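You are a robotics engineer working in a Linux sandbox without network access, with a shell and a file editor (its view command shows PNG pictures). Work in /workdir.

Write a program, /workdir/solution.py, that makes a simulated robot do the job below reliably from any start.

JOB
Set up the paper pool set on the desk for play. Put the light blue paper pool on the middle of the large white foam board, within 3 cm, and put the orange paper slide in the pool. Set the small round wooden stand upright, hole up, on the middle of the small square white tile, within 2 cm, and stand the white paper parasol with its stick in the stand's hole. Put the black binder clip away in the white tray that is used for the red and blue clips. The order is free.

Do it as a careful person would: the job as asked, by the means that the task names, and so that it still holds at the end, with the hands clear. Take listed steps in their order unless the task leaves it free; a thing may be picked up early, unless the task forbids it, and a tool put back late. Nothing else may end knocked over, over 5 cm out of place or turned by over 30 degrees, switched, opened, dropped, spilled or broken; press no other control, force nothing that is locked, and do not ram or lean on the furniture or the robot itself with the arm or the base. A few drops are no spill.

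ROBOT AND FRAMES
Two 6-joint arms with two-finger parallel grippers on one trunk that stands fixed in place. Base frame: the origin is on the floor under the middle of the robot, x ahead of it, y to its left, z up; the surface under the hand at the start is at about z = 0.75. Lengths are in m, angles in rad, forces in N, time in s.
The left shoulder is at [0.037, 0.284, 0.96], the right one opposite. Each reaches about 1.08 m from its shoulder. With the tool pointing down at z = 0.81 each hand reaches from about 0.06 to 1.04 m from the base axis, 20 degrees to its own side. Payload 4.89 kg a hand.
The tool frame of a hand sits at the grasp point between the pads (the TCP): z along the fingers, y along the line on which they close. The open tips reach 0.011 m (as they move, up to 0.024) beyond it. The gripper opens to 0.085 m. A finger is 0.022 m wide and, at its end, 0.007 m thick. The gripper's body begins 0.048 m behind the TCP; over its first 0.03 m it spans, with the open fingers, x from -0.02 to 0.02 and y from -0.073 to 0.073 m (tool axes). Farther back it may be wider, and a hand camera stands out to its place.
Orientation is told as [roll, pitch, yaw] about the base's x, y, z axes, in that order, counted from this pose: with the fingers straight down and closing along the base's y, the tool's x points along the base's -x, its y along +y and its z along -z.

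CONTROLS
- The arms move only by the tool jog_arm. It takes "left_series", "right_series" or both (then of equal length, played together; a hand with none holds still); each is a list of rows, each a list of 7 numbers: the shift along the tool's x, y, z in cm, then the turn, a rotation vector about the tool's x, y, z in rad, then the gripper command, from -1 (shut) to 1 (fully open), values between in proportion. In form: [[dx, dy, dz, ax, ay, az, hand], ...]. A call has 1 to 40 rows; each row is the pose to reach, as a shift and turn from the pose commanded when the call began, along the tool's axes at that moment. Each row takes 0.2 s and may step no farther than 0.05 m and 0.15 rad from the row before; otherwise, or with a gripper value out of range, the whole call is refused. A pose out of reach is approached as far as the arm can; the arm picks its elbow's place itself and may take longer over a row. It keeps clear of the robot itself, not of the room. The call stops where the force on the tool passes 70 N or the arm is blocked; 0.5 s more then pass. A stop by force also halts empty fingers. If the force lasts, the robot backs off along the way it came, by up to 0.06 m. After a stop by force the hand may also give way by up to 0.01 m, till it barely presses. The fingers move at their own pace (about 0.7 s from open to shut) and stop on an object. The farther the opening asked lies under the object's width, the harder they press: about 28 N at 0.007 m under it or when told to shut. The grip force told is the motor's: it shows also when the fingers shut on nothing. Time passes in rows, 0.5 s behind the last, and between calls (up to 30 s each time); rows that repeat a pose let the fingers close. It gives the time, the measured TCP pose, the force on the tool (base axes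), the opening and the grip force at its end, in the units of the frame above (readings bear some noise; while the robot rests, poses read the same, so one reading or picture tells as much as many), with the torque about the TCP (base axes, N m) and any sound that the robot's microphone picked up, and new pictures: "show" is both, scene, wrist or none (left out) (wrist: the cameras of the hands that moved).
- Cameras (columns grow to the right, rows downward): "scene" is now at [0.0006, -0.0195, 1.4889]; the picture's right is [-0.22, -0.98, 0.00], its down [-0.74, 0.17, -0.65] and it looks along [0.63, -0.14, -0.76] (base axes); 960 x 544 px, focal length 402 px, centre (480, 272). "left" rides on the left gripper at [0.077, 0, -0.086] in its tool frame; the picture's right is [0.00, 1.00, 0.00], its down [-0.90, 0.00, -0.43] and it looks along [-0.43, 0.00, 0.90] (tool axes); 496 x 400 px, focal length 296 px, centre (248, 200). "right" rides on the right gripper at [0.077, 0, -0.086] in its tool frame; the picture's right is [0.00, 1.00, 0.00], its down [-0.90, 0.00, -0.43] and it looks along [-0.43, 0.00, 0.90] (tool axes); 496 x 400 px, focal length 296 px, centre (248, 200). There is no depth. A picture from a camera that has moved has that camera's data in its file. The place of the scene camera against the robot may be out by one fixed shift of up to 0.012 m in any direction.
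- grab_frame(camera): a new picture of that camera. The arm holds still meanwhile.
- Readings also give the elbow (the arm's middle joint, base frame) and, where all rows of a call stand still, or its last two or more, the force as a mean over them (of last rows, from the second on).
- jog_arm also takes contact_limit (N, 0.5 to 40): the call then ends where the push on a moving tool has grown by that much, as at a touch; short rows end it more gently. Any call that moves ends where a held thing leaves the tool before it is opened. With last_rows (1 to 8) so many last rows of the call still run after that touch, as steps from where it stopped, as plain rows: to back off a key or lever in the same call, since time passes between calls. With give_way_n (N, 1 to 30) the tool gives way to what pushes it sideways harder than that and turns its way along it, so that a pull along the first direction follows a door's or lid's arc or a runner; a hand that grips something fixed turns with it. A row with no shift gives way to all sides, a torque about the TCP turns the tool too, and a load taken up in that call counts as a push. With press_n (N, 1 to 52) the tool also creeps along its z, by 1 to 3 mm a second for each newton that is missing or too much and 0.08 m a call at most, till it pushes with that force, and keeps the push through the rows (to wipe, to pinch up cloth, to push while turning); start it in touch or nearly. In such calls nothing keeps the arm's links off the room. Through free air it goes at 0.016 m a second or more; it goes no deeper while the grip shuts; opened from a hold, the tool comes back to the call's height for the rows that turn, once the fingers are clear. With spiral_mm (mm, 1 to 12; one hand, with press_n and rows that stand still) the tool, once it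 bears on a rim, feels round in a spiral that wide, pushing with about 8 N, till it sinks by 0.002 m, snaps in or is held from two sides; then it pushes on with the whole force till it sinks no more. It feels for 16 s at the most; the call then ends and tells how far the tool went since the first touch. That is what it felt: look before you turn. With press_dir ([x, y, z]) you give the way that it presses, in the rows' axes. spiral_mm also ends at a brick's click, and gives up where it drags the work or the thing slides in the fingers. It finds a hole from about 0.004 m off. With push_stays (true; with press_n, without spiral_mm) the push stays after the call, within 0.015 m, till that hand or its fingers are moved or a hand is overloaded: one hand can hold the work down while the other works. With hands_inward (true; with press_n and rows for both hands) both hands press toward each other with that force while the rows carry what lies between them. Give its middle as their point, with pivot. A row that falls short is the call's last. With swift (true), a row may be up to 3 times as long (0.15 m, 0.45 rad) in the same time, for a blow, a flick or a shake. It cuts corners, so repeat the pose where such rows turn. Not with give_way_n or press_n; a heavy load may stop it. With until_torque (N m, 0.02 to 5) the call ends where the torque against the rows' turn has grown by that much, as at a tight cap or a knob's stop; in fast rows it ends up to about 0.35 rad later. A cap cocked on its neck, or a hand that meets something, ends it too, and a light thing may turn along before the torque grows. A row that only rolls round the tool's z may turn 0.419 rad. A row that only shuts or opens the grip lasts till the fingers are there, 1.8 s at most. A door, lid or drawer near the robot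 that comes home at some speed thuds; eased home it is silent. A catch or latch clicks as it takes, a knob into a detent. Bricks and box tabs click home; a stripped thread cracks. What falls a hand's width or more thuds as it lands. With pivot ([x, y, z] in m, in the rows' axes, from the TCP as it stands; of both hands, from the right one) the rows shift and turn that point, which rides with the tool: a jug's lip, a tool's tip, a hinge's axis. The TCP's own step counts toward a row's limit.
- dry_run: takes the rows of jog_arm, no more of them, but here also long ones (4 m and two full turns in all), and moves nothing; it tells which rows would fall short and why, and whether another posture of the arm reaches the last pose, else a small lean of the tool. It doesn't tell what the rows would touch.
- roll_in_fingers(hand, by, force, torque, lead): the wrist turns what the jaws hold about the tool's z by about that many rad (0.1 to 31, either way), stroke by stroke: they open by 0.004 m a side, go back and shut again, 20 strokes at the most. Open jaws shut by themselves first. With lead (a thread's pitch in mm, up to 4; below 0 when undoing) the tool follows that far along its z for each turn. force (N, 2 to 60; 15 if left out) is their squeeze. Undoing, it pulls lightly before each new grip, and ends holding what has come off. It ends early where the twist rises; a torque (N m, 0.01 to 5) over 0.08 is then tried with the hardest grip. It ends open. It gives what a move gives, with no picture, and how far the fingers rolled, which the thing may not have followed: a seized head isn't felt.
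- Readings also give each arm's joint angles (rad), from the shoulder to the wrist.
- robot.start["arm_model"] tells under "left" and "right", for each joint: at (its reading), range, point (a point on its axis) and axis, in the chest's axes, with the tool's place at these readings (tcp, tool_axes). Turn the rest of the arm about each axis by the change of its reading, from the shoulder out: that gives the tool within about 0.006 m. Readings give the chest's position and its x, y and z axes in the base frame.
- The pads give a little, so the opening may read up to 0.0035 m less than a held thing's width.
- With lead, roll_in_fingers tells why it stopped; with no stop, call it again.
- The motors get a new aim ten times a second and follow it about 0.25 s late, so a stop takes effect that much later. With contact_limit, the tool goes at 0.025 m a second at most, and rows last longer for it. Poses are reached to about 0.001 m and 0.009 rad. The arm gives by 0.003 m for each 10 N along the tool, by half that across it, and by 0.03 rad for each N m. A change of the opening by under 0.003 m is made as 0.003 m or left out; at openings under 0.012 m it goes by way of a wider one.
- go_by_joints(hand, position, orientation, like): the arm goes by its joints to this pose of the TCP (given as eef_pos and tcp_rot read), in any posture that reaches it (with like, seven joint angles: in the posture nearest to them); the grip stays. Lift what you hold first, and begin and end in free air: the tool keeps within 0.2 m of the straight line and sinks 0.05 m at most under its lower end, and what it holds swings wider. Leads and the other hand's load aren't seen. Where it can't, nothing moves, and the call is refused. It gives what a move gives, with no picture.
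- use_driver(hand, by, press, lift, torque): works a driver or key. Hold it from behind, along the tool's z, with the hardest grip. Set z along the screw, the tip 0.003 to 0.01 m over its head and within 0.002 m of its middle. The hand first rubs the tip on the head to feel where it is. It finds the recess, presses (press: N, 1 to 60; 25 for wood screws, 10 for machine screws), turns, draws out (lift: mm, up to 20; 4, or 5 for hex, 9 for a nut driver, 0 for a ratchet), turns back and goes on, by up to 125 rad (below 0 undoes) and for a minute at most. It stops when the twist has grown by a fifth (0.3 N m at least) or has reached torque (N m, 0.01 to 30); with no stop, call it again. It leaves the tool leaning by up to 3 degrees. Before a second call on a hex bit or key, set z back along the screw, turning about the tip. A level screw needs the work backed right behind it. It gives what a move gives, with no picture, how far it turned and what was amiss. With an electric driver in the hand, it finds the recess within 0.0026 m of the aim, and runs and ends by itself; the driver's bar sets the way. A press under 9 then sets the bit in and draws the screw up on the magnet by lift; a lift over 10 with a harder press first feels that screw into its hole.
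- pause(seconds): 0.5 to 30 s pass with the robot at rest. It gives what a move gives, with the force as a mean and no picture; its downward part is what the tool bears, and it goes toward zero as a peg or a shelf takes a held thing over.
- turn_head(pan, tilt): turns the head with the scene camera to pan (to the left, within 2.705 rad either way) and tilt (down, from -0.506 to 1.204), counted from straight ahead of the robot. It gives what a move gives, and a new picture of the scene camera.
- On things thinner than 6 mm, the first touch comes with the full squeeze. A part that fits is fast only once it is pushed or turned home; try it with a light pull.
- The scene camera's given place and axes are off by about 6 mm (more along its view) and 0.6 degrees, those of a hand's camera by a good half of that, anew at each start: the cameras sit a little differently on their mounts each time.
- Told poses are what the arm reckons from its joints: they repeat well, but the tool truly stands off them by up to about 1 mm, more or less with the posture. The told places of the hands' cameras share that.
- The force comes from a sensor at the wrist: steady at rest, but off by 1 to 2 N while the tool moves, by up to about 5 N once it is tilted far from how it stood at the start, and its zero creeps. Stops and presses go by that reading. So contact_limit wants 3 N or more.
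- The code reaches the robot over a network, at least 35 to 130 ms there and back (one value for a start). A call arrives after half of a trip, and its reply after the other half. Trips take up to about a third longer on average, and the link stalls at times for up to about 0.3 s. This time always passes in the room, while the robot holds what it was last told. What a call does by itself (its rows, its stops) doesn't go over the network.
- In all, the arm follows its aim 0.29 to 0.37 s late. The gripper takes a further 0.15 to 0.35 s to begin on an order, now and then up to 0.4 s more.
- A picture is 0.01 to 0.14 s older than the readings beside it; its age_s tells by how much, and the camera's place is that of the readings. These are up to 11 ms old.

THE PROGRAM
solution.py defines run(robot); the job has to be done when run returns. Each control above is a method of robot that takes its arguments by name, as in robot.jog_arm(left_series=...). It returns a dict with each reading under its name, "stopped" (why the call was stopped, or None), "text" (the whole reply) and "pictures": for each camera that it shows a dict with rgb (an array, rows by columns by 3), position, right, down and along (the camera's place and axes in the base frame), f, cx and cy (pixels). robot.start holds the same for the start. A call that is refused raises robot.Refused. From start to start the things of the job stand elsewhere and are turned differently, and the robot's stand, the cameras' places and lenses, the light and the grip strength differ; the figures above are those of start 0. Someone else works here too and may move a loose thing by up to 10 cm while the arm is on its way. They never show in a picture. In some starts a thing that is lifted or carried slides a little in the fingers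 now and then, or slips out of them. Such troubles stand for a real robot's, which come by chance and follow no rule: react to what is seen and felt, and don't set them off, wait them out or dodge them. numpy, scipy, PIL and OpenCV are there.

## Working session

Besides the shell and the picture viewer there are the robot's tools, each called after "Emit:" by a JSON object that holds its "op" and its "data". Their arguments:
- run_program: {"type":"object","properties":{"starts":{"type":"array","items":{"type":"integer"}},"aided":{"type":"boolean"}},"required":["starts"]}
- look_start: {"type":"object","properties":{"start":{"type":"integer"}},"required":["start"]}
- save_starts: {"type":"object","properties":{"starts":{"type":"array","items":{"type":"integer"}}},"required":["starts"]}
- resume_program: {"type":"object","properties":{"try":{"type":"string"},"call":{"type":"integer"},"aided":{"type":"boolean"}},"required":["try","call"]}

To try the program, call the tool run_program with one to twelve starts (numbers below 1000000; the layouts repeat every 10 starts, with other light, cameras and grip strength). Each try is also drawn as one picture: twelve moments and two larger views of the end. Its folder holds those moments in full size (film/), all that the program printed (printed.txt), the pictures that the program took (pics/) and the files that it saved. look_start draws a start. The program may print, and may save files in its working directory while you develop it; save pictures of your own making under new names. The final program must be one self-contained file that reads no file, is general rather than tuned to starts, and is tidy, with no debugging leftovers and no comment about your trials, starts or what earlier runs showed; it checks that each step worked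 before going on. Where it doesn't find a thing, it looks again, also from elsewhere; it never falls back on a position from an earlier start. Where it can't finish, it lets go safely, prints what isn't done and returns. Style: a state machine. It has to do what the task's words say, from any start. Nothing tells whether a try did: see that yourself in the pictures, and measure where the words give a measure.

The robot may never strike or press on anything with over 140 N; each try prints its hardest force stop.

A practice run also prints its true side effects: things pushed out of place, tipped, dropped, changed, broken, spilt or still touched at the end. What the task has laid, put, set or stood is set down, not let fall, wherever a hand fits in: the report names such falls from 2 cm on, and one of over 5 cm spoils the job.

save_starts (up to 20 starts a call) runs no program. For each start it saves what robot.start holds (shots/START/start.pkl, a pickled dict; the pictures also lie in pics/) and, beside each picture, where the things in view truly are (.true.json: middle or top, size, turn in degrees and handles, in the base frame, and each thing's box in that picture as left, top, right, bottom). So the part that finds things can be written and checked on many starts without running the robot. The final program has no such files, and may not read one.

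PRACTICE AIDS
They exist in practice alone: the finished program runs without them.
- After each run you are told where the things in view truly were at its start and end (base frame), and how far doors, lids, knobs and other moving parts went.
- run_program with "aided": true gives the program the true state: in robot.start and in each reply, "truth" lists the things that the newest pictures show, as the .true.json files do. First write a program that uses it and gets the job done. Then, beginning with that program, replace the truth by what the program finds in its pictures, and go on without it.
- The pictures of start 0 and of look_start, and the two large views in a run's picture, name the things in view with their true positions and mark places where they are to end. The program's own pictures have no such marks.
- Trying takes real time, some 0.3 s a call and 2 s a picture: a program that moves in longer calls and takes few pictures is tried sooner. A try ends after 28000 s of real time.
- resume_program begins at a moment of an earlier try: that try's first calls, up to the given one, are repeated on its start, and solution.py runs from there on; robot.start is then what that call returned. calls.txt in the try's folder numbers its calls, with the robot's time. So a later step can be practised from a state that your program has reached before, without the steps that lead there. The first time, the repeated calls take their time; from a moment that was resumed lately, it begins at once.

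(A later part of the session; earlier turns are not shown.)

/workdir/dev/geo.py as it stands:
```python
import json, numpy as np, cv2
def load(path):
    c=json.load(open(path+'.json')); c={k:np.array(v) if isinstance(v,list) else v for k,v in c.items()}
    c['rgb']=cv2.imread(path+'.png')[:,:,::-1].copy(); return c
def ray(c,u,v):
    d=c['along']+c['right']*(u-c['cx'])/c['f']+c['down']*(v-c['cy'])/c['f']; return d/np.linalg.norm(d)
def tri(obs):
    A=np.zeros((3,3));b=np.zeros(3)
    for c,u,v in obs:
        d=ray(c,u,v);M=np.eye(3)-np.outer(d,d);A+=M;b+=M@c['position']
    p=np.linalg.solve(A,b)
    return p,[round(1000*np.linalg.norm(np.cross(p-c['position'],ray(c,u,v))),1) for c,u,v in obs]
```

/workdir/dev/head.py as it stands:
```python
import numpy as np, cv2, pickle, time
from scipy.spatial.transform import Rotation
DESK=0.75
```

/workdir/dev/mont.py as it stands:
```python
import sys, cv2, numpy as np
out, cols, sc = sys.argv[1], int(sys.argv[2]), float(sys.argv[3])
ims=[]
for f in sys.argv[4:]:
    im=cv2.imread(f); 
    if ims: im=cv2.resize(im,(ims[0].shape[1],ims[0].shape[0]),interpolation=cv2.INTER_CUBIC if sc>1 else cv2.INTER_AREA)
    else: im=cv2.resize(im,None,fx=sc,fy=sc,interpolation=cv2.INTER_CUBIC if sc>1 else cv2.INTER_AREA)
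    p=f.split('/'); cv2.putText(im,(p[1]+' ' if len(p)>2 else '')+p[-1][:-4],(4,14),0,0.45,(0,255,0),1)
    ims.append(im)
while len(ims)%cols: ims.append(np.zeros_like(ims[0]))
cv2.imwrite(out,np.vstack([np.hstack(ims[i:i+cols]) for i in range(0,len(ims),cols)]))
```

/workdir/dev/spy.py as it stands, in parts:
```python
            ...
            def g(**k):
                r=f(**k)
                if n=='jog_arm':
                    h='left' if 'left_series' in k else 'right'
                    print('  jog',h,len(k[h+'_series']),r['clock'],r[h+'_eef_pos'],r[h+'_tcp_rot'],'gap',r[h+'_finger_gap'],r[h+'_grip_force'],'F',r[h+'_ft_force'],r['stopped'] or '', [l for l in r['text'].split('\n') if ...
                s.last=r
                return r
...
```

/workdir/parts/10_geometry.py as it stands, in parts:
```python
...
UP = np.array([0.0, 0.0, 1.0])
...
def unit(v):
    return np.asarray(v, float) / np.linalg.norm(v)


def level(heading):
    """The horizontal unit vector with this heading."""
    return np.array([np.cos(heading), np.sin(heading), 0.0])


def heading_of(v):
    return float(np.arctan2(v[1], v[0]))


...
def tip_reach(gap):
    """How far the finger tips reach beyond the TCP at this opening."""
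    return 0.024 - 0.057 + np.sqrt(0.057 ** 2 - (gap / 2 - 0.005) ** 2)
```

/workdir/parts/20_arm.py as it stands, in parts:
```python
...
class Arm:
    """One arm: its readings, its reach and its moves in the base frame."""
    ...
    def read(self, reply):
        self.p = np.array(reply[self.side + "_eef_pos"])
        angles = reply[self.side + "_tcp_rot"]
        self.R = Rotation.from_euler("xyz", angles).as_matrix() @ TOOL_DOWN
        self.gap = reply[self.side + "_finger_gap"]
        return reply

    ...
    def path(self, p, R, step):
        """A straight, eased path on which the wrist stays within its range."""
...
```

View /workdir/view/a.png

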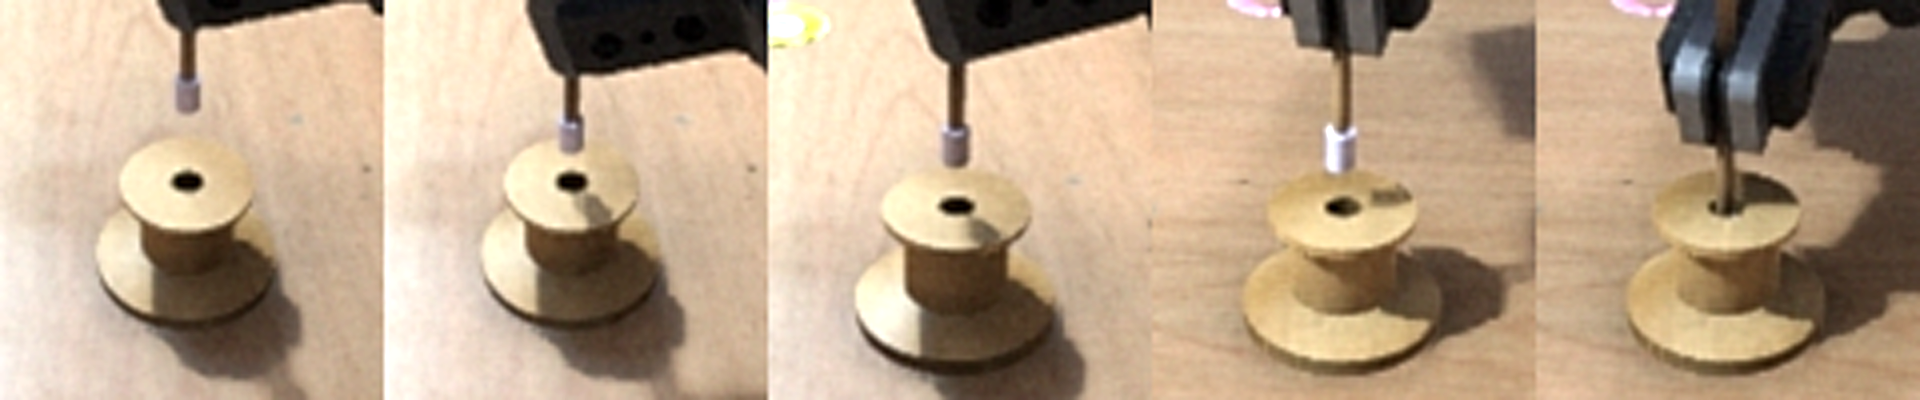

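Emit:
{"op": "resume_program", "data": {"try": "004_start0", "call": 41, "aided": true}}

```text
start 0: the program ran to its end; ended at 164 s after 71 calls; force stops 0; side effects: parasol is still touched; picture: runs/005_start0/film.png
truly, at the start (base frame, m): binder clip middle [0.661, 0.042, 0.758], turned 125.0 degrees; clip tray middle [0.477, -0.334, 0.761], turned -154.0 degrees; paper pool middle [0.817, 0.244, 0.767], turned 122.0 degrees; foam base board top [0.53, 0.15, 0.755], turned -90.0 degrees; paper slide middle [0.756, 0.063, 0.761], its own corners [[0.7, 0.108, 0.758], [0.685, 0.073, 0.758], [0.794, 0.032, 0.75], [0.805, 0.057, 0.75]], 75% lying open; wooden parasol stand middle [0.711, -0.094, 0.763], turned 110.0 degrees; drip tile middle [0.759, -0.267, 0.753], turned -70.0 degrees; paper parasol middle [0.862, -0.126, 0.774], turned -75.0 degrees; parasol stand hole top [0.711, -0.094, 0.754], turned 110.0 degrees; foam base board middle [0.53, 0.15, 0.752], turned -90.0 degrees; paper swim ring middle [0.685, -0.315, 0.75], its own corners [[0.674, -0.304, 0.75], [0.674, -0.326, 0.75], [0.696, -0.326, 0.75], [0.696, -0.304, 0.75]], 100% lying open; red binder clip upper wire middle [0.521, -0.314, 0.77], turned to -0.0 degrees (shut 0.0, open 160.0); red binder clip jaw middle [0.528, -0.308, 0.762], turned to -0.0 degrees (shut 0.0, open 38.0); binder clip middle [0.526, -0.309, 0.762], turned -140.0 degrees; paper swim ring middle [0.68, -0.385, 0.75], its own corners [[0.669, -0.374, 0.75], [0.669, -0.396, 0.75], [0.691, -0.396, 0.75], [0.691, -0.375, 0.75]], 100% lying open; black binder clip upper wire middle [0.657, 0.047, 0.766], turned to -0.0 degrees (shut 0.0, open 160.0)
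truly, at the end (base frame, m): binder clip middle [0.661, 0.042, 0.758], turned 125.0 degrees; clip tray middle [0.477, -0.334, 0.761], turned -154.0 degrees; paper pool middle [0.817, 0.244, 0.767], turned 122.0 degrees; foam base board top [0.53, 0.15, 0.755], turned -90.0 degrees; paper slide middle [0.756, 0.063, 0.761], its own corners [[0.7, 0.108, 0.758], [0.685, 0.073, 0.758], [0.794, 0.032, 0.75], [0.805, 0.057, 0.75]], 75% lying open; wooden parasol stand middle [0.644, -0.147, 0.763], turned 107.0 degrees; drip tile middle [0.759, -0.267, 0.753], turned -70.0 degrees; paper parasol middle [0.64, -0.147, 0.838], turned -38.0 degrees; parasol stand hole top [0.644, -0.147, 0.754], turned 107.0 degrees; black binder clip jaw middle [0.662, 0.04, 0.758], turned to -0.0 degrees (shut 0.0, open 38.0); paper swim ring middle [0.685, -0.315, 0.75], its own corners [[0.674, -0.304, 0.75], [0.674, -0.326, 0.75], [0.696, -0.326, 0.75], [0.696, -0.304, 0.75]], 100% lying open; paper swim ring middle [0.793, -0.102, 0.75], its own corners [[0.782, -0.091, 0.75], [0.782, -0.113, 0.75], [0.804, -0.113, 0.75], [0.804, -0.091, 0.75]], 100% lying open; paper air bed middle [0.796, -0.098, 0.75], its own corners [[0.78, -0.094, 0.75], [0.786, -0.112, 0.75], [0.816, -0.101, 0.75], [0.81, -0.084, 0.75]], 100% lying open; red binder clip jaw middle [0.528, -0.308, 0.762], turned to -0.0 degrees (shut 0.0, open 38.0); red binder clip upper wire middle [0.521, -0.314, 0.77], turned to -0.0 degrees (shut 0.0, open 160.0); binder clip middle [0.526, -0.309, 0.762], turned -140.0 degrees
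truly, parts that move: red binder clip upper wire turns from 0 (shut) to 160 (open) degrees: -0 at the start, -0 to -0 on the way, -0 at the end; red binder clip jaw turns from 0 (shut) to 38 (open) degrees: -0 at the start, -0 to -0 on the way, -0 at the end; black binder clip upper wire turns from 0 (shut) to 160 (open) degrees: -0 at the start, -0 to -0 on the way, -0 at the end; blue binder clip jaw turns from 0 (shut) to 38 (open) degrees: -0 at the start, -0 to -0 on the way, -0 at the end; black binder clip jaw turns from 0 (shut) to 38 (open) degrees: -0 at the start, -0 to -0 on the way, -0 at the end
[ 0.643 -0.146  0.843] [ 0.644 -0.147  0.763]
[1.5, 0] [2.  0.2 0.8] left 10.5 [0.3, 1.4, -1.6] [ 0.645 -0.147  0.833] [ 0.644 -0.147  0.763] [-0.2 -0.1 -3.5]
[-1.5, 0] [-1.2  0.6 -0.3] left 0.3 [0.5, 1.6, -1.9] [ 0.642 -0.146  0.821] [ 0.644 -0.147  0.763] [ -0.2   0.2 -14.2]
[0, 1.5] [-0.3  1.3 -0.7] left 12.0 [0.4, 1.4, -2.0] [ 0.643 -0.146  0.833] [ 0.644 -0.147  0.763] [ 0.2  0.  -2. ]
[0, -1.5] [ 0.4 -1.8 -0.4] left 11.7 [0.3, 1.5, -1.5] [ 0.643 -0.148  0.833] [ 0.644 -0.147  0.763] [-0.7  0.3 -2.3]
[2.5, 0] [ 2.4 -0.2  0.2] left 11.3 [0.5, 1.6, -1.5] [ 0.646 -0.147  0.833] [ 0.644 -0.147  0.763] [-0.2  0.  -2.7]
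[-2.5, 0] [-3.1  0.1 -0.4] left 11.7 [0.2, 1.4, -1.4] [ 0.641 -0.147  0.833] [ 0.644 -0.147  0.763] [ 0.9 -0.1 -2.3]
[0, 2.5] [-0.1  3.   0.6] left 10.8 [0.2, 1.2, -1.7] [ 0.643 -0.144  0.833] [ 0.644 -0.147  0.763] [ 0.   0.  -3.2]
[0, -2.5] [ 0.5 -2.3  0. ] left 11.2 [0.2, 1.4, -1.6] [ 0.644 -0.149  0.833] [ 0.644 -0.147  0.763] [ 0.2  0.  -2.8]
[3.5, 0] [3.2 0.4 0. ] left 11.2 [0.5, 1.6, -1.5] [ 0.646 -0.147  0.833] [ 0.644 -0.147  0.763] [-0.1  0.  -2.8]
[-3.5, 0] [-3.5  0.3 -0.3] left 11.5 [0.3, 1.9, -2.2] [ 0.64  -0.147  0.833] [ 0.644 -0.147  0.763] [-0.1  0.3 -2.5]
```

```bash
cd /workdir; cat > dev/t1.py <<'E'
import sys; sys.path.insert(0,'dev')
from geo import *
import pickle
np.set_printoptions(precision=2,suppress=True,linewidth=200)
def proj(c,p):
    d=np.array(p)-c['position']; z=d@c['along']; return c['cx']+c['f']*(d@c['right'])/z, c['cy']+c['f']*(d@c['down'])/z
rows={}
sheet=[]
for s in range(20):
    d=pickle.load(open(f'shots/{s}/start.pkl','rb'))
    for cam in ('scene','left','right'):
        c=d['pictures'][cam]; im=c['rgb'].astype(np.float32); g=cv2.GaussianBlur(im,(0,0),0.8)+6
        F=np.dstack([np.log(g.mean(2)),np.log(g[...,0]/g[...,1]),np.log(g[...,2]/g[...,1])])
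        X,Y=np.meshgrid(np.linspace(.45,.95,60),np.linspace(-.5,.4,90)); u,v=proj(c,np.stack([X.ravel(),Y.ravel(),X.ravel()*0+.75],1))
        ok=(u>0)&(u<im.shape[1]-1)&(v>0)&(v<im.shape[0]-1); f=F[v[ok].astype(int),u[ok].astype(int)]
        f=f[(f[:,1]-f[:,2]>0.15)&(f[:,0]>3.8)]; w=np.median(f,0); rows.setdefault('wood',[]).append(w)
        rows.setdefault('woodspread',[]).append(np.percentile(f,85,axis=0)-np.percentile(f,15,axis=0))
        for t in json.load(open(f'shots/{s}/pics/000_{cam}.true.json'))['things']:
            if 'box' not in t or 'wire' in t['name'] or 'jaw' in t['name'] or 'ring' in t['name']: continue
            p=np.array(t['centre']); n=t['name']
            if n=='binder clip' and p[2]>0.76: continue
            if n=='paper parasol': p=p+np.array([.03,.015,.03])
            if 'stand' in n: p=p+np.array([0,.009,.013])
            if 'pool' in n: p[2]=.752
            u,v=proj(c,p)
            if not(2<u<im.shape[1]-2 and 2<v<im.shape[0]-2): continue
            rows.setdefault(n+' '+('S' if cam=='scene' else 'H'),[]).append(F[int(v),int(u)]-w)
for n,r in sorted(rows.items()):
    r=np.array(r)
    if len(r)>4: print(f'{n:26s}',len(r),np.percentile(r,8,axis=0),np.median(r,0),np.percentile(r,92,axis=0))
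E
python3 dev/t1.py; python3 dev/mont.py view/a.png 5 0.8 shots/{1,2,4,5,6,7,8,9,12,15}/pics/000_right.png shots/{1,2,4,7,15}/pics/000_left.png
```

```text
binder clip H              20 [-1.71 -0.19  0.09] [-1.19 -0.13  0.18] [-0.63 -0.05  0.23]
binder clip S              12 [-1.24 -0.13  0.03] [-0.12 -0.06  0.08] [ 0.18 -0.03  0.17]
clip tray H                14 [ 0.25 -0.22  0.17] [ 0.31 -0.21  0.19] [ 0.36 -0.17  0.21]
clip tray S                20 [-0.5  -0.31  0.19] [ 0.28 -0.21  0.2 ] [ 0.35 -0.19  0.51]
drip tile H                26 [ 0.38 -0.25  0.16] [ 0.43 -0.22  0.22] [ 0.49 -0.14  0.25]
drip tile S                20 [ 0.33 -0.24  0.16] [ 0.4  -0.22  0.22] [ 0.46 -0.16  0.25]
foam base board H          12 [ 0.36 -0.21  0.19] [ 0.42 -0.2   0.21] [ 0.44 -0.17  0.23]
foam base board S          12 [ 0.36 -0.21  0.2 ] [ 0.41 -0.19  0.21] [ 0.46 -0.14  0.22]
paper parasol H            32 [-1.84 -0.18  0.08] [-1.37 -0.1   0.16] [ 0.32 -0.03  0.3 ]
paper parasol S            20 [-0.17 -0.18  0.02] [ 0.12 -0.08  0.14] [ 0.33 -0.04  0.24]
paper pool H               21 [ 0.23 -0.55  0.17] [ 0.31 -0.51  0.27] [ 0.38 -0.42  0.3 ]
paper pool S               20 [ 0.15 -0.53  0.19] [ 0.3  -0.46  0.26] [ 0.35 -0.33  0.31]
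paper slide H              33 [-1.51 -0.04 -0.26] [ 0.16  0.23 -0.22] [0.19 0.3  0.09]
paper slide S              20 [-0.08  0.09 -0.22] [ 0.13  0.18 -0.17] [ 0.18  0.24 -0.08]
wood                       60 [ 4.84  0.1  -0.21] [ 5.04  0.14 -0.19] [ 5.2   0.19 -0.14]
wooden parasol stand H     25 [-0.22 -0.09 -0.14] [ 0.22 -0.06 -0.01] [0.31 0.02 0.05]
wooden parasol stand S     20 [-0.31 -0.09 -0.12] [ 0.16 -0.06 -0.01] [0.26 0.02 0.11]
woodspread                 60 [0.19 0.06 0.07] [0.23 0.08 0.09] [0.28 0.1  0.13]
```

View /workdir/view/a.png

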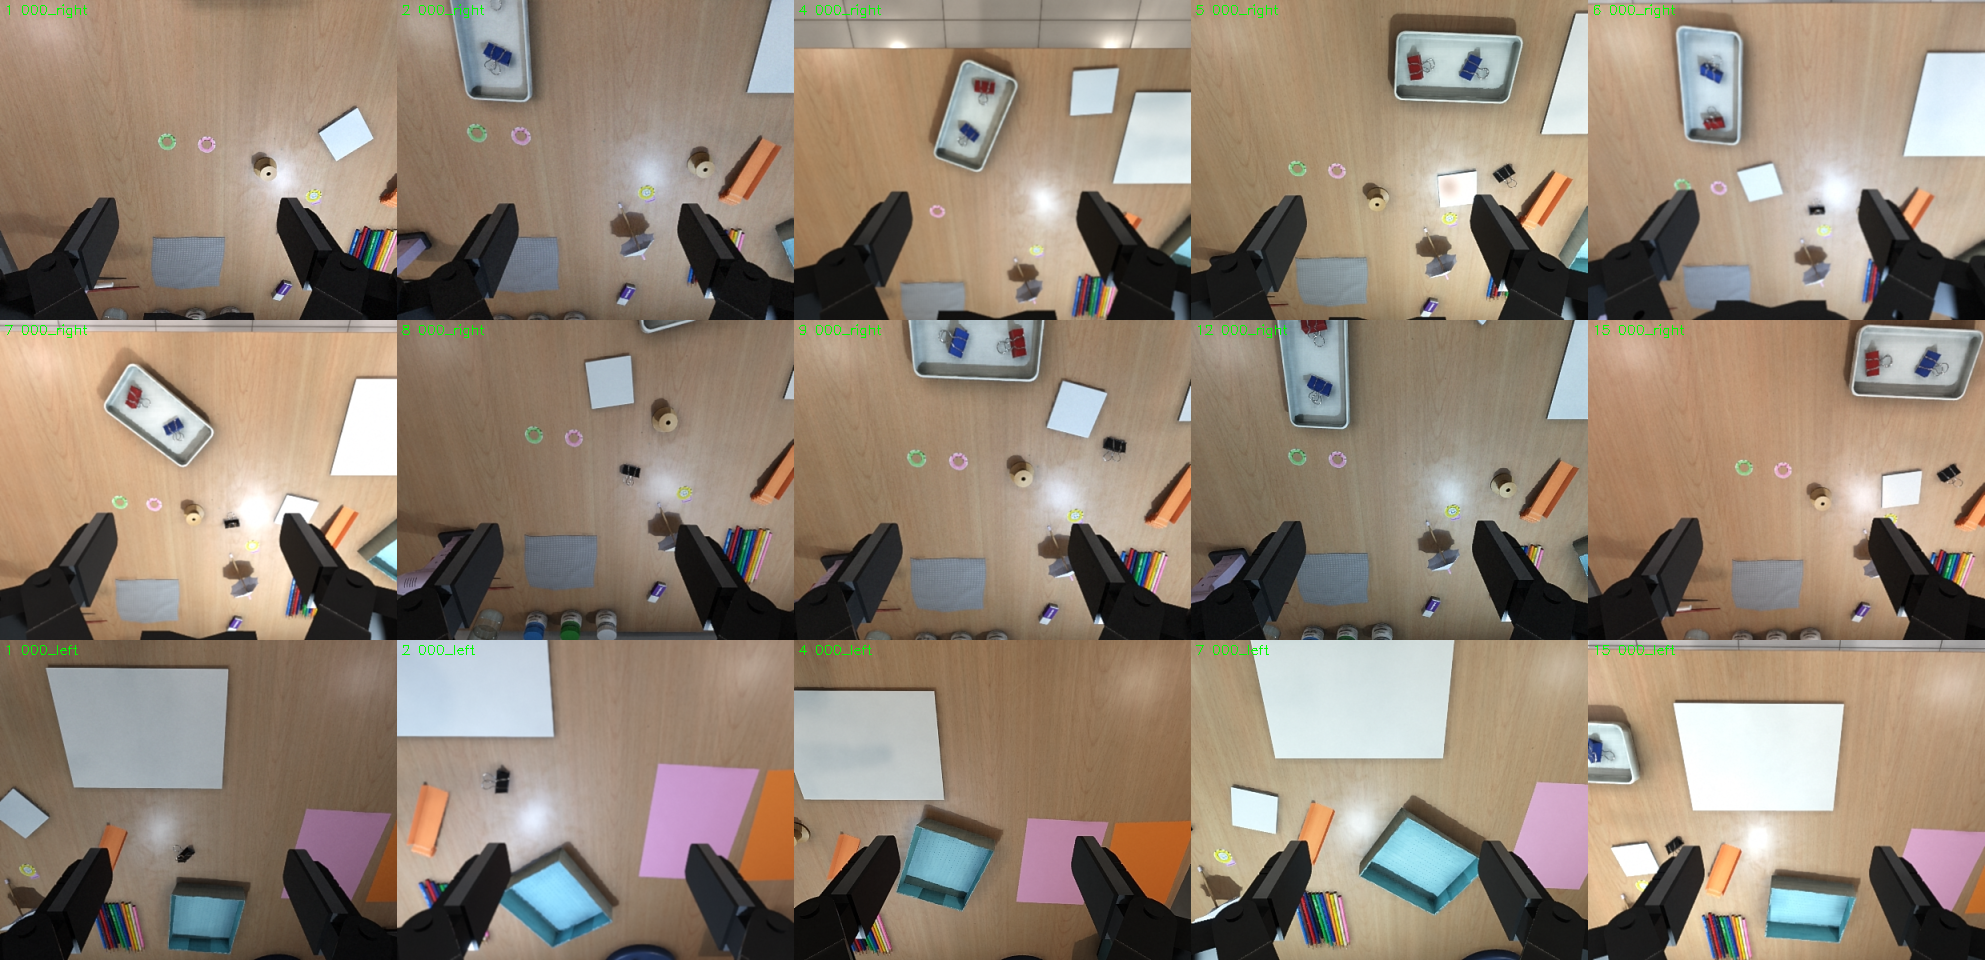

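```bash
cd /workdir; cat > dev/t1.py <<'E'
import sys,glob; sys.path.insert(0,'dev')
from geo import *
import pickle
np.set_printoptions(precision=2,suppress=True,linewidth=200)
out=[];crops=[]
for s in range(20):
    d=pickle.load(open(f'shots/{s}/start.pkl','rb'))
    for cam in ('left','right'):
        g=d['pictures'][cam]['rgb'].astype(np.float32).max(2)
        m=(g<0.5*np.median(g[:240])).astype(np.uint8); m=cv2.morphologyEx(m,cv2.MORPH_OPEN,np.ones((7,7)))
        n,lab=cv2.connectedComponents(m); r=[]
        for u in (60,436):
            k=np.bincount(lab[340:380,u-20:u+20].ravel())[1:].argmax()+1; vs,us=np.nonzero((lab==k)[:330]); 
            r+=[us.max() if u<248 else us.min(), vs.min()]
        out.append(r)
        if s in(0,6,7) and cam=='right': crops.append(d['pictures'][cam]['rgb'][210:400,0:190,::-1])
out=np.array(out); print(out.T); print(np.median(out,0),out.std(0))
cv2.imwrite('view/a.png',cv2.convertScaleAbs(cv2.resize(np.hstack(crops),None,fx=3,fy=3,interpolation=cv2.INTER_CUBIC),alpha=1.6))
for p in [(0.011,0.0425,0.011),(-0.011,0.0425,0.011),(0.011,0.0495,0.011),(0.011,0.0425,-0.02),(-0.011,0.0425,-0.02)]:
    q=np.array(p)-[0.077,0,-0.086]; z=q@[-0.431,0,0.902]; print(p,248-295.9*q[1]/z,200+295.9*(q@[-0.902,0,-0.431])/z,z)
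for f in sorted(glob.glob('runs/003_start0/pics/*right.png')+glob.glob('runs/004_start0/pics/*left.png')):
    g=cv2.GaussianBlur(cv2.imread(f)[:,:,::-1].astype(np.float32),(0,0),.8).reshape(-1,3)+6
    F=np.c_[np.log(g.mean(1)),np.log(g[:,0]/g[:,1]),np.log(g[:,2]/g[:,1])]
    F=F[(F[:,1]-F[:,2]>.15)&(F[:,1]-F[:,2]<.6)]; F=F[F[:,0]>np.median(F[:,0])]; print(f[-13:-4],np.median(F,0),end=' | ')
E
python3 dev/t1.py
```

```text
[[140 145 140 148 273 151 148 150 132 146 135 143 139 138 150 145 147 132 151 135 138 152 137 145 144 143 137 145 162 144 144 142 141 151 140 147 149 147 141 135]
 [253 244 260 247 254 255 251 251 245 240 244 245 244 238 251 241 251 254 254 254 258 247 264 249 253 252 248 251 250 252 258 248 254 251 253 252 247 247 248 244]
 [351 355 354 346 361 351 351 353 347 354 343 349 348 338 266 350 346 340 357 341 345 360 342 342 356 352 345 360 351 350 352 350 353 349 358 354 355 353 347 344]
 [255 244 262 247 255 255 251 251 245 240 244 244 244 237 205 242 251 252 254 255 257 247 265 248 233 251 247 255 250 253 258 248 255 251 254 252 248 247 250 242]]
[144.  251.  350.5 250.5] [21.11  5.34 14.27  9.4 ]
(0.011, 0.0425, 0.011) 139.53225806451616 245.23742884250476 0.11594
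(-0.011, 0.0425, 0.011) 147.7325030696369 288.6341080512191 0.12542199999999998
(0.011, 0.0495, 0.011) 121.66698292220114 245.23742884250476 0.11594
(0.011, 0.0425, -0.02) 105.05801450362591 304.55281320330084 0.087978
(-0.011, 0.0425, -0.02) 118.96501128668172 354.6294582392777 0.09745999999999999
000_right [ 5.08  0.16 -0.18] | 024_right [ 5.03  0.15 -0.18] | 029_right [ 5.05  0.16 -0.19] | 033_right [ 5.05  0.16 -0.19] | 036_right [ 5.    0.15 -0.19] | 043_right [ 4.85  0.16 -0.2 ] | 046_right [ 4.94  0.16 -0.2 ] | 049_right [ 4.86  0.16 -0.2 ] | 053_right [ 5.01  0.17 -0.2 ] | /000_left [ 4.93  0.15 -0.17] | /028_left [ 5.1   0.13 -0.16] | /033_left [ 5.    0.13 -0.16] | /040_left [ 4.95  0.14 -0.17] | /043_left [ 4.95  0.14 -0.17] | /046_left [ 4.97  0.12 -0.13] | /048_left [ 5.01  0.12 -0.13] | /050_left [ 5.02  0.11 -0.13] | /053_left [ 5.    0.14 -0.17] | /062_left [ 4.95  0.14 -0.17] | /066_left [ 5.    0.14 -0.17] | /069_left [ 4.99  0.14 -0.17] | 
```

View /workdir/view/a.png

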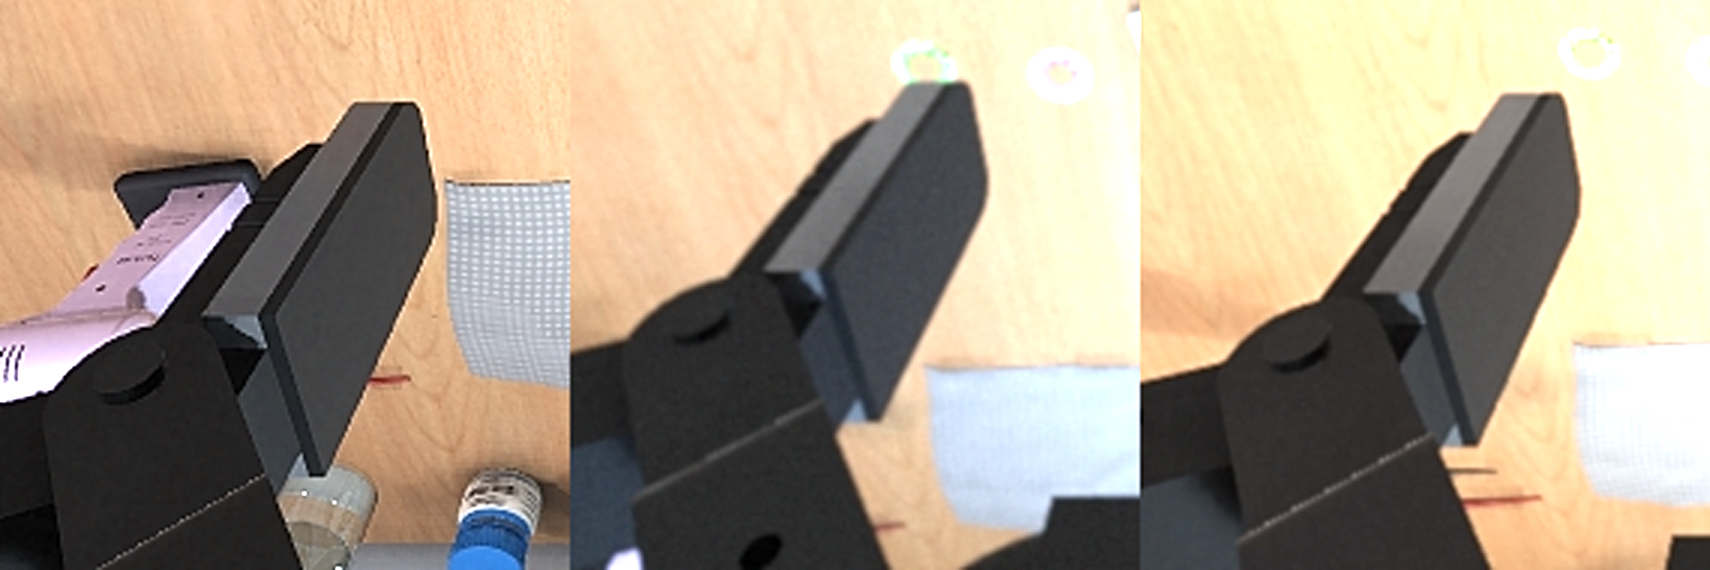

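```bash
cd /workdir; cat > dev/t1.py <<'E'
import sys,glob; sys.path.insert(0,'dev')
from geo import *
rows=[]
for f,box in [('shots/7/pics/000_scene',(420,200,600,320)),('shots/6/pics/000_scene',(360,235,540,355)),('shots/7/pics/000_right',(190,200,370,320)),('shots/2/pics/000_right',(250,160,490,330)),('runs/002_start0/pics/003_right',(120,40,420,300)),('runs/003_start0/pics/029_right',(0,0,400,330)),('runs/004_start0/pics/050_left',(190,130,310,230))]:
    c=load(f); g=cv2.GaussianBlur(c['rgb'].astype(np.float32),(0,0),.7)+6
    F=np.dstack([np.log(g.mean(2)),np.log(g[...,0]/g[...,1]),np.log(g[...,2]/g[...,1])])
    W=(F[230:330,400:600] if 'scene' in f else F).reshape(-1,3); W=W[(W[:,1]-W[:,2]>.15)&(W[:,1]-W[:,2]<.6)]; W=W[W[:,0]>np.percentile(W[:,0],30)]; F=F-np.median(W,0)
    cool=(F[...,2]-F[...,1])/.42; tint=F[...,1]+F[...,2]
    x0,y0,x1,y1=box
    ms=[c['rgb'][...,::-1]]+[cv2.cvtColor(np.clip(128+k*m,0,255).astype(np.uint8),cv2.COLOR_GRAY2BGR) for m,k in((cool,110),(tint,700))]
    rows.append(np.vstack([cv2.resize(m[y0:y1,x0:x1],(285,230),interpolation=cv2.INTER_LINEAR) for m in ms]))
cv2.imwrite('view/a.png',np.hstack(rows))
E
python3 dev/t1.py
```

```text
(no output)
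```

View /workdir/view/a.png

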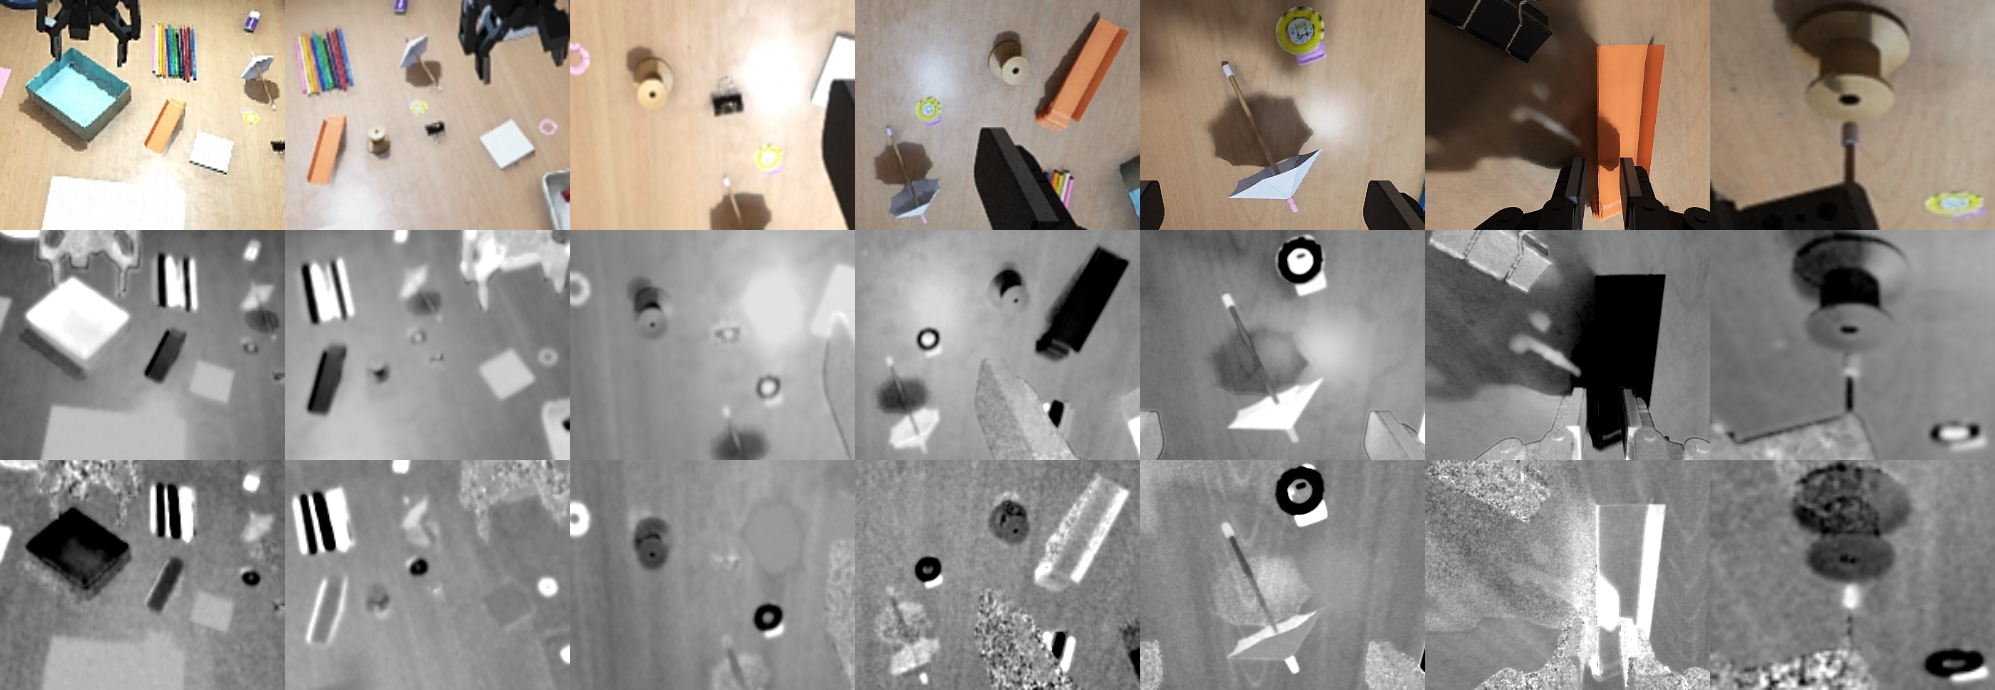

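```bash
cd /workdir; cat > parts/30_picture.py <<'E'
# ---------------------------------------------------------------- pictures

def ramp(x, low, high):
    return np.clip((x - low) / (high - low), 0.0, 1.0)


def lattice(*axes):
    return np.stack(np.meshgrid(*axes, indexing="ij"), -1).reshape(-1, len(axes))


def climb(score, start, steps, rounds=4):
    """Maximise a score of many candidates at once on ever finer grids."""
    best, steps = np.array(start, float), np.array(steps, float)
    for _ in range(rounds):
        trials = best + lattice(*[[0, -s, s, -2 * s, 2 * s] if s else [0] for s in steps])
        scores = score(trials)
        best, steps = trials[np.argmax(scores)], steps / 2
    return best, float(scores.max())


class Picture:
    """A camera picture with colours told against the wood of the desk.

    light is the log brightness, cool the log of blue over red, and tint the
    log of magenta over green. Each cue is about 1 on its kind of thing.
    """

    CUES = {
        "white": lambda light, cool, tint: (np.clip(cool / 0.3, 0, 1.2) * ramp(light, -1.4, -0.9)
                                            * ramp(np.abs(tint), 0.2, 0.12)),
        "cyan": lambda light, cool, tint: ramp(tint, -0.03, -0.13) * ramp(cool, 0.25, 0.45),
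        "orange": lambda light, cool, tint: (np.clip((0.25 * np.minimum(light, 0) - cool) / 0.3, 0, 2)
                                             * ramp(tint, 0.6, 0.4) * ramp(tint, -0.3, -0.18)),
        "black": lambda light, cool, tint: (ramp(light, -0.4, -1.2) * ramp(cool, -0.08, 0.1)
                                            * ramp(cool, 0.85, 0.65) * ramp(np.abs(tint), 0.35, 0.2)),
        "beech": lambda light, cool, tint: (np.clip(-tint / 0.06, 0, 1.2) * ramp(tint, -0.4, -0.25)
                                            * ramp(cool, 0.32, 0.2)),
        "canopy": lambda light, cool, tint: (np.clip(cool / 0.3, 0, 1.5) * ramp(tint, -0.06, 0.02)
                                             * ramp(light, -1.6, -1.1)),
        "lilac": lambda light, cool, tint: np.clip(tint / 0.09, 0, 2) * ramp(light, -1.4, -0.9),
        "dark": lambda light, cool, tint: -light / 0.8,
        "coloured": lambda light, cool, tint: np.maximum(ramp(tint, 0.2, 0.4), ramp(cool, 0.65, 0.9)),
        "clutter": lambda light, cool, tint: np.maximum.reduce([
            ramp(cool, 0.15, 0.3), ramp(np.abs(tint), 0.06, 0.12), ramp(0.25 * light - cool, 0.15, 0.3)]),
    }

    def __init__(self, shot, wood=None):
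        self.place = np.array(shot["position"], float)
        self.axes = np.array([shot["right"], shot["down"], shot["along"]], float)
        self.f, self.centre = shot["f"], np.array([shot["cx"], shot["cy"]]) - 0.5
        rgb = shot["rgb"].astype(np.float32) + 6
        r, g, b = np.moveaxis(np.log(cv2.GaussianBlur(rgb, (0, 0), 0.9)), 2, 0)
        raw = np.array([np.log(cv2.GaussianBlur(rgb.mean(2), (0, 0), 0.6)), b - r, r + b - 2 * g])
        self.wood = self.wood_colour(raw) if wood is None else wood.copy()
        bare = (np.abs(raw[1] - self.wood[1]) < 0.08) & (np.abs(raw[2] - self.wood[2]) < 0.05)
        if bare.mean() > 0.05:
            self.wood[0] = np.percentile(raw[0][bare], 65)
        self.channels = raw - self.wood[:, None, None].astype(np.float32)
        self.hidden = np.zeros(raw.shape[1:], np.uint8)
        self.cues = {}

    def wood_colour(self, raw):
        spots = lattice(np.linspace(0.45, 0.95, 50), np.linspace(-0.5, 0.4, 90), [DESK])
        pixels = self.project(spots)[:, None]
        samples = np.hstack([self.sample(channel, pixels) for channel in raw])
        samples = samples[~np.isnan(samples[:, 0])]
        samples = samples[samples[:, 0] > np.percentile(samples[:, 0], 80) - 0.7]
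        typical = np.percentile(samples[:, 1], 30)
        return np.median(samples[np.abs(samples[:, 1] - typical) < 0.1], axis=0)

    def depth(self, points):
        return np.maximum((points - self.place) @ self.axes[2], 0.01)

    def project(self, points):
        across = (points - self.place) @ self.axes[:2].T
        return self.centre + self.f * across / self.depth(points)[..., None]

    def hide(self, corners):
        """Leave out what lies behind this convex body."""
        hull = cv2.convexHull(self.project(corners).round().astype(np.int32))
        cv2.fillConvexPoly(self.hidden, hull, 1)

    def cue(self, name):
        if name not in self.cues:
            values = self.CUES[name](*self.channels)
            self.cues[name] = np.where(self.hidden, np.nan, values).astype(np.float32)
        return self.cues[name]

    @staticmethod
    def sample(image, pixels):
        """Values at a table of pixels; NaN where nothing is seen."""
        pixels = np.clip(pixels, -9, 9999).astype(np.float32)
        return np.vstack([cv2.remap(image, pixels[k:k + 30000], None, cv2.INTER_LINEAR,
                                    borderMode=cv2.BORDER_CONSTANT, borderValue=np.nan)
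                          for k in range(0, len(pixels), 30000)])

    def share(self, name, points, unseen=0.5):
        """The mean of a cue where these points appear."""
        values = self.sample(self.cue(name), self.project(points)[None])
        return float(np.nan_to_num(values, nan=unseen).mean())


class HandCamera:
    """A hand's camera, its place corrected by where it sees its own open fingers."""

    def __init__(self, arm):
        self.arm = arm
        first = Picture(arm.robot.start["pictures"][arm.side])
        self.wood = first.wood
        self.shift = self.shift_from_fingers(first)

    def shift_from_fingers(self, picture):
        half = self.arm.gap / 2
        edges = np.array([[(0.0105, half + 0.002, 0.009), (0.0105, half + 0.006, 0.009)],
                          [(0.007, half, 0.009), (-0.007, half, 0.009)],
                          [(-0.0105, half, 0.004), (-0.0105, half, -0.02)]])
        edges = np.vstack([edges, edges[:, ::-1] * [1, -1, 1]])
        spots = edges[:, :1] + np.linspace(0, 1, 8)[:, None] * (edges[:, 1:] - edges[:, :1])
        dark = np.minimum(-picture.channels[0], 1.0)

        def score(shifts, gap):
            pixels = picture.project(self.arm.p + (spots - shifts[:, None, None]) @ self.arm.R.T)
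            along = pixels[:, :, -1:] - pixels[:, :, :1]
            inward = gap * along[..., ::-1] * [1, -1] / np.linalg.norm(along, axis=-1, keepdims=True)
            inner, outer = (picture.sample(dark, (pixels + s * inward).reshape(len(shifts), -1, 2))
                            for s in (1, -1))
            return np.nan_to_num(np.tanh(inner - outer)).mean(1)

        trials = lattice(*[np.arange(-0.014, 0.0141, 0.001)] * 3)
        shift, fit = climb(lambda s: score(s, 1.2), trials[np.argmax(score(trials, 2.5))], [0.0005] * 3, 3)
        return shift if fit > 0.25 else np.zeros(3)

    def correct(self, shot):
        arm = self.arm
        picture = Picture(shot, self.wood)
        picture.place += arm.R @ self.shift
        half, tip = arm.gap / 2, tip_reach(arm.gap)
        pad = lattice([-0.012, 0.012], [half - 0.001, half + 0.009], [tip, tip - 0.042])
        back = lattice([-0.015, 0.015], [half + 0.002, half + 0.017], [tip - 0.018, tip - 0.045])
        link = np.vstack([lattice([-0.02, 0.02], [half + 0.002, half + 0.03], [tip - 0.038]),
                          lattice([-0.02, 0.02], [0.005, 0.075], [-0.06])])
        for body in (pad, back, link):
            for side in (1, -1):
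                picture.hide(arm.p + (body * [1, side, 1]) @ arm.R.T)
        return picture

    def take(self):
        return self.correct(self.arm.robot.grab_frame(camera=self.arm.side)["pictures"][self.arm.side])


E
cat > dev/lib.py <<'E'
import sys, json, glob, os
exec(open('dev/head.py').read())
for f in sorted(glob.glob('parts/[1-4]*.py')): exec(compile(open(f).read(),f,'exec'))
np.set_printoptions(precision=4,suppress=True,linewidth=200)
def load(path):
    c=json.load(open(path+'.json')); c['rgb']=cv2.imread(path+'.png')[:,:,::-1].copy(); return c
class Rb:
    def __init__(s,n): s.start=pickle.load(open(f'shots/{n}/start.pkl','rb'))
def pose_from_shot(arm,shot,gap):
    r,d,a=(np.array(shot[k]) for k in('right','down','along'))
    x=-0.902*d-0.431*a; z=-0.431*d+0.902*a
    arm.R=np.column_stack([unit(x),unit(r),unit(z)]); arm.p=np.array(shot['position'])-arm.R@np.array([0.0765,0,-0.0857]); arm.gap=gap
def pic(cam,path,gap=0.085):
    s=load(path); pose_from_shot(cam.arm,s,gap); p=cam.correct(s); p.rgb=s['rgb']; return p
E
cat > dev/t1.py <<'E'
exec(open('dev/lib.py').read())
S=[]
for s in range(20):
    rb=Rb(s)
    for side in('left','right'):
        c=HandCamera(Arm(rb,side)); S.append(c.shift)
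S=np.array(S)*1000; print(S.T.round(1)); print(S.mean(0),S.std(0))
rb=Rb(0); C={s:HandCamera(Arm(rb,s)) for s in('left','right')}
def ray(p,u,v): return unit(np.r_[(np.array([u,v])-p.centre)/p.f,1]@p.axes)
def T(name,*o,run='002'):
    A=np.zeros((3,3));b=np.zeros(3);ob=[]
    for n,u,v in o:
        p=pic(C['right'],f'runs/{run}_start0/pics/{n}_right'); d=ray(p,(u%645+.5)/1.3-.5,(v%520+.5)/1.3-.5); M=np.eye(3)-np.outer(d,d);A+=M;b+=M@p.place; ob.append((p.place,d))
    x=np.linalg.solve(A,b); print(name,x,[round(float(1000*np.linalg.norm(np.cross(x-c,d))),1) for c,d in ob]); return x
f=T('foot',('003',273,147),('006',1038,161),('008',1516,247))
t=T('top',('003',368,362),('006',896,346),('008',1737,269))
a=T('apex',('003',361,343),('006',907,330),('008',1712,267))
u=unit(t-f); print(np.linalg.norm(t-f),np.linalg.norm(a-f),u,np.degrees(np.arcsin(u[2])))
for v in (T('rim',('003',405,270),('008',1673,178),('006',998,336)),T('rim',('003',277,343),('008',1651,347),('006',865,256))):
    print((v-f)@u,np.linalg.norm(np.cross(v-f,u)))
T('hole',('011',323,786),('013',968,795),('028',1294,897))
P=[T('railR low',('015',352,71),('018',1131,215),('023',499,742),('021',1465,176),('026',808,696)),
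T('railL low',('015',445,114),('018',1118,293),('023',467,790),('021',1521,103),('026',864,628)),
T('railL high',('015',333,345),('018',893,306),('023',253,820)),
T('railR high',('015',254,316),('021',1641,346),('026',997,850),('023',241,775)),
T('bedL low',('015',430,111),('018',1113,277),('023',464,772)),
T('bedL high',('015',324,333),('018',892,288),('023',251,800)),
T('bedR low',('015',362,81),('021',1480,168),('026',820,685)),
T('bedR high',('015',272,311),('021',1645,329),('026',1000,833)),
T('stairL end',('015',316,357),('018',840,279),('021',1721,316)),
T('stairR end',('015',253,342),('018',834,219),('023',181,747))]
o=(P[0]+P[1])/2; e=level(heading_of(P[2]+P[3]-P[0]-P[1])); o[2]=.75
print(np.degrees(heading_of(e)),o); print(np.array([[(p-o)@e,(p-o)@np.cross(UP,e),p[2]-.75] for p in P])*1000)
ims=[]
for n,g in (('002_start0/pics/003',.085),('004_start0/pics/004',.06),('003_start0/pics/029',.02),('003_start0/pics/036',.001)):
    p=pic(C['right'],f'runs/{n}_right',g); im=p.rgb[...,::-1].copy(); im[p.hidden>0,2]+=70; ims.append(im[200:])
cv2.imwrite('view/a.png',np.hstack(ims))
E
python3 dev/t1.py
```

```text
[[-0.1 -3.4  1.1  1.9 -3.5  3.9  0.2  1.9 -4.1 -4.9 -3.  -2.  -3.6 -3.  -1.4 -2.1  4.2 -2.   1.5 -0.1 -0.9 -1.3  5.4  2.  -1.1 -1.  -1.5 -1.5 -0.1  0.6  1.7 -0.9  0.4  3.  -3.4  0.6 -1.4 -0.4 -1.4
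  -2.4]
 [ 0.2 -0.  -0.3  1.2 -0.5 -2.5 -0.9 -2.1  3.4 -1.4  2.4  1.   2.   3.7 -3.1 -0.   1.   3.  -2.4  3.4  1.2 -3.9  4.2  1.4 -0.6 -0.4  3.4 -2.5  0.4 -0.  -0.9  1.   0.5 -1.1 -0.9 -2.1 -2.4 -0.3  1.5
   3.1]
 [ 1.1 -0.6  4.1 -6.4  5.1 -4.6 -3.5 -3.8  1.9 -3.4 -1.6 -3.5 -1.3 -7.6 -0.5 -4.6 -6.5  2.6 -0.6 -0.6  3.  -2.3  0.2 -7.3  1.6 -0.4 -1.8  2.6 -3.  -1.9  0.2 -1.3  1.9 -6.9  4.5 -1.1 -2.5 -3.3 -2.
  -2.1]]
[-0.5469  0.25   -1.3938] [2.3368 2.0425 3.1931]
foot [ 0.8147 -0.1514  0.7523] [1.1, 1.0, 0.8]
top [ 0.909  -0.1039  0.7981] [0.2, 1.9, 1.8]
apex [ 0.9009 -0.108   0.7942] [0.7, 1.2, 1.3]
0.11500622659302398 0.10517558797187326 [0.8192 0.4123 0.3986] 23.488151471517437
rim [ 0.867  -0.0831  0.7833] [3.9, 5.4, 5.0]
rim [ 0.8942 -0.1511  0.8024] [4.1, 3.1, 3.2]
0.08335938333996679 0.037572324522916346
0.08517418355313529 0.03962776008954773
hole [ 0.712 -0.094  0.776] [0.5, 0.6, 0.9]
railR low [0.6851 0.0721 0.7563] [0.5, 0.3, 2.2, 2.1, 0.6]
railL low [0.6997 0.1076 0.7582] [0.8, 1.1, 2.2, 1.9, 1.5]
railL high [0.7924 0.0666 0.7766] [1.3, 0.3, 0.9]
railR high [0.7805 0.0325 0.775 ] [0.4, 2.1, 1.5, 3.1]
bedL low [0.6979 0.1042 0.75  ] [1.4, 0.8, 0.7]
bedL high [0.7922 0.0626 0.7682] [1.2, 0.4, 1.1]
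bedR low [0.6894 0.0762 0.752 ] [1.2, 1.9, 0.7]
bedR high [0.7809 0.039  0.7709] [1.0, 1.5, 0.5]
stairL end [0.8143 0.0546 0.7621] [4.4, 2.1, 2.6]
stairR end [0.805  0.0273 0.7582] [1.2, 0.5, 0.7]
-23.187562942563567 [0.6924 0.0898 0.75  ]
[[  0.2955 -19.1346   6.2693]
 [ -0.2955  19.1346   8.229 ]
 [101.0604  18.0402  26.6486]
 [103.5134 -18.0402  24.9531]
 [ -0.6002  15.3159  -0.0458]
 [102.4926  14.2703  18.2494]
 [  2.6054 -13.7119   2.045 ]
 [101.3851 -11.9325  20.8752]
 [125.977   15.5651  12.0646]
 [128.159  -13.1078   8.2396]]
```

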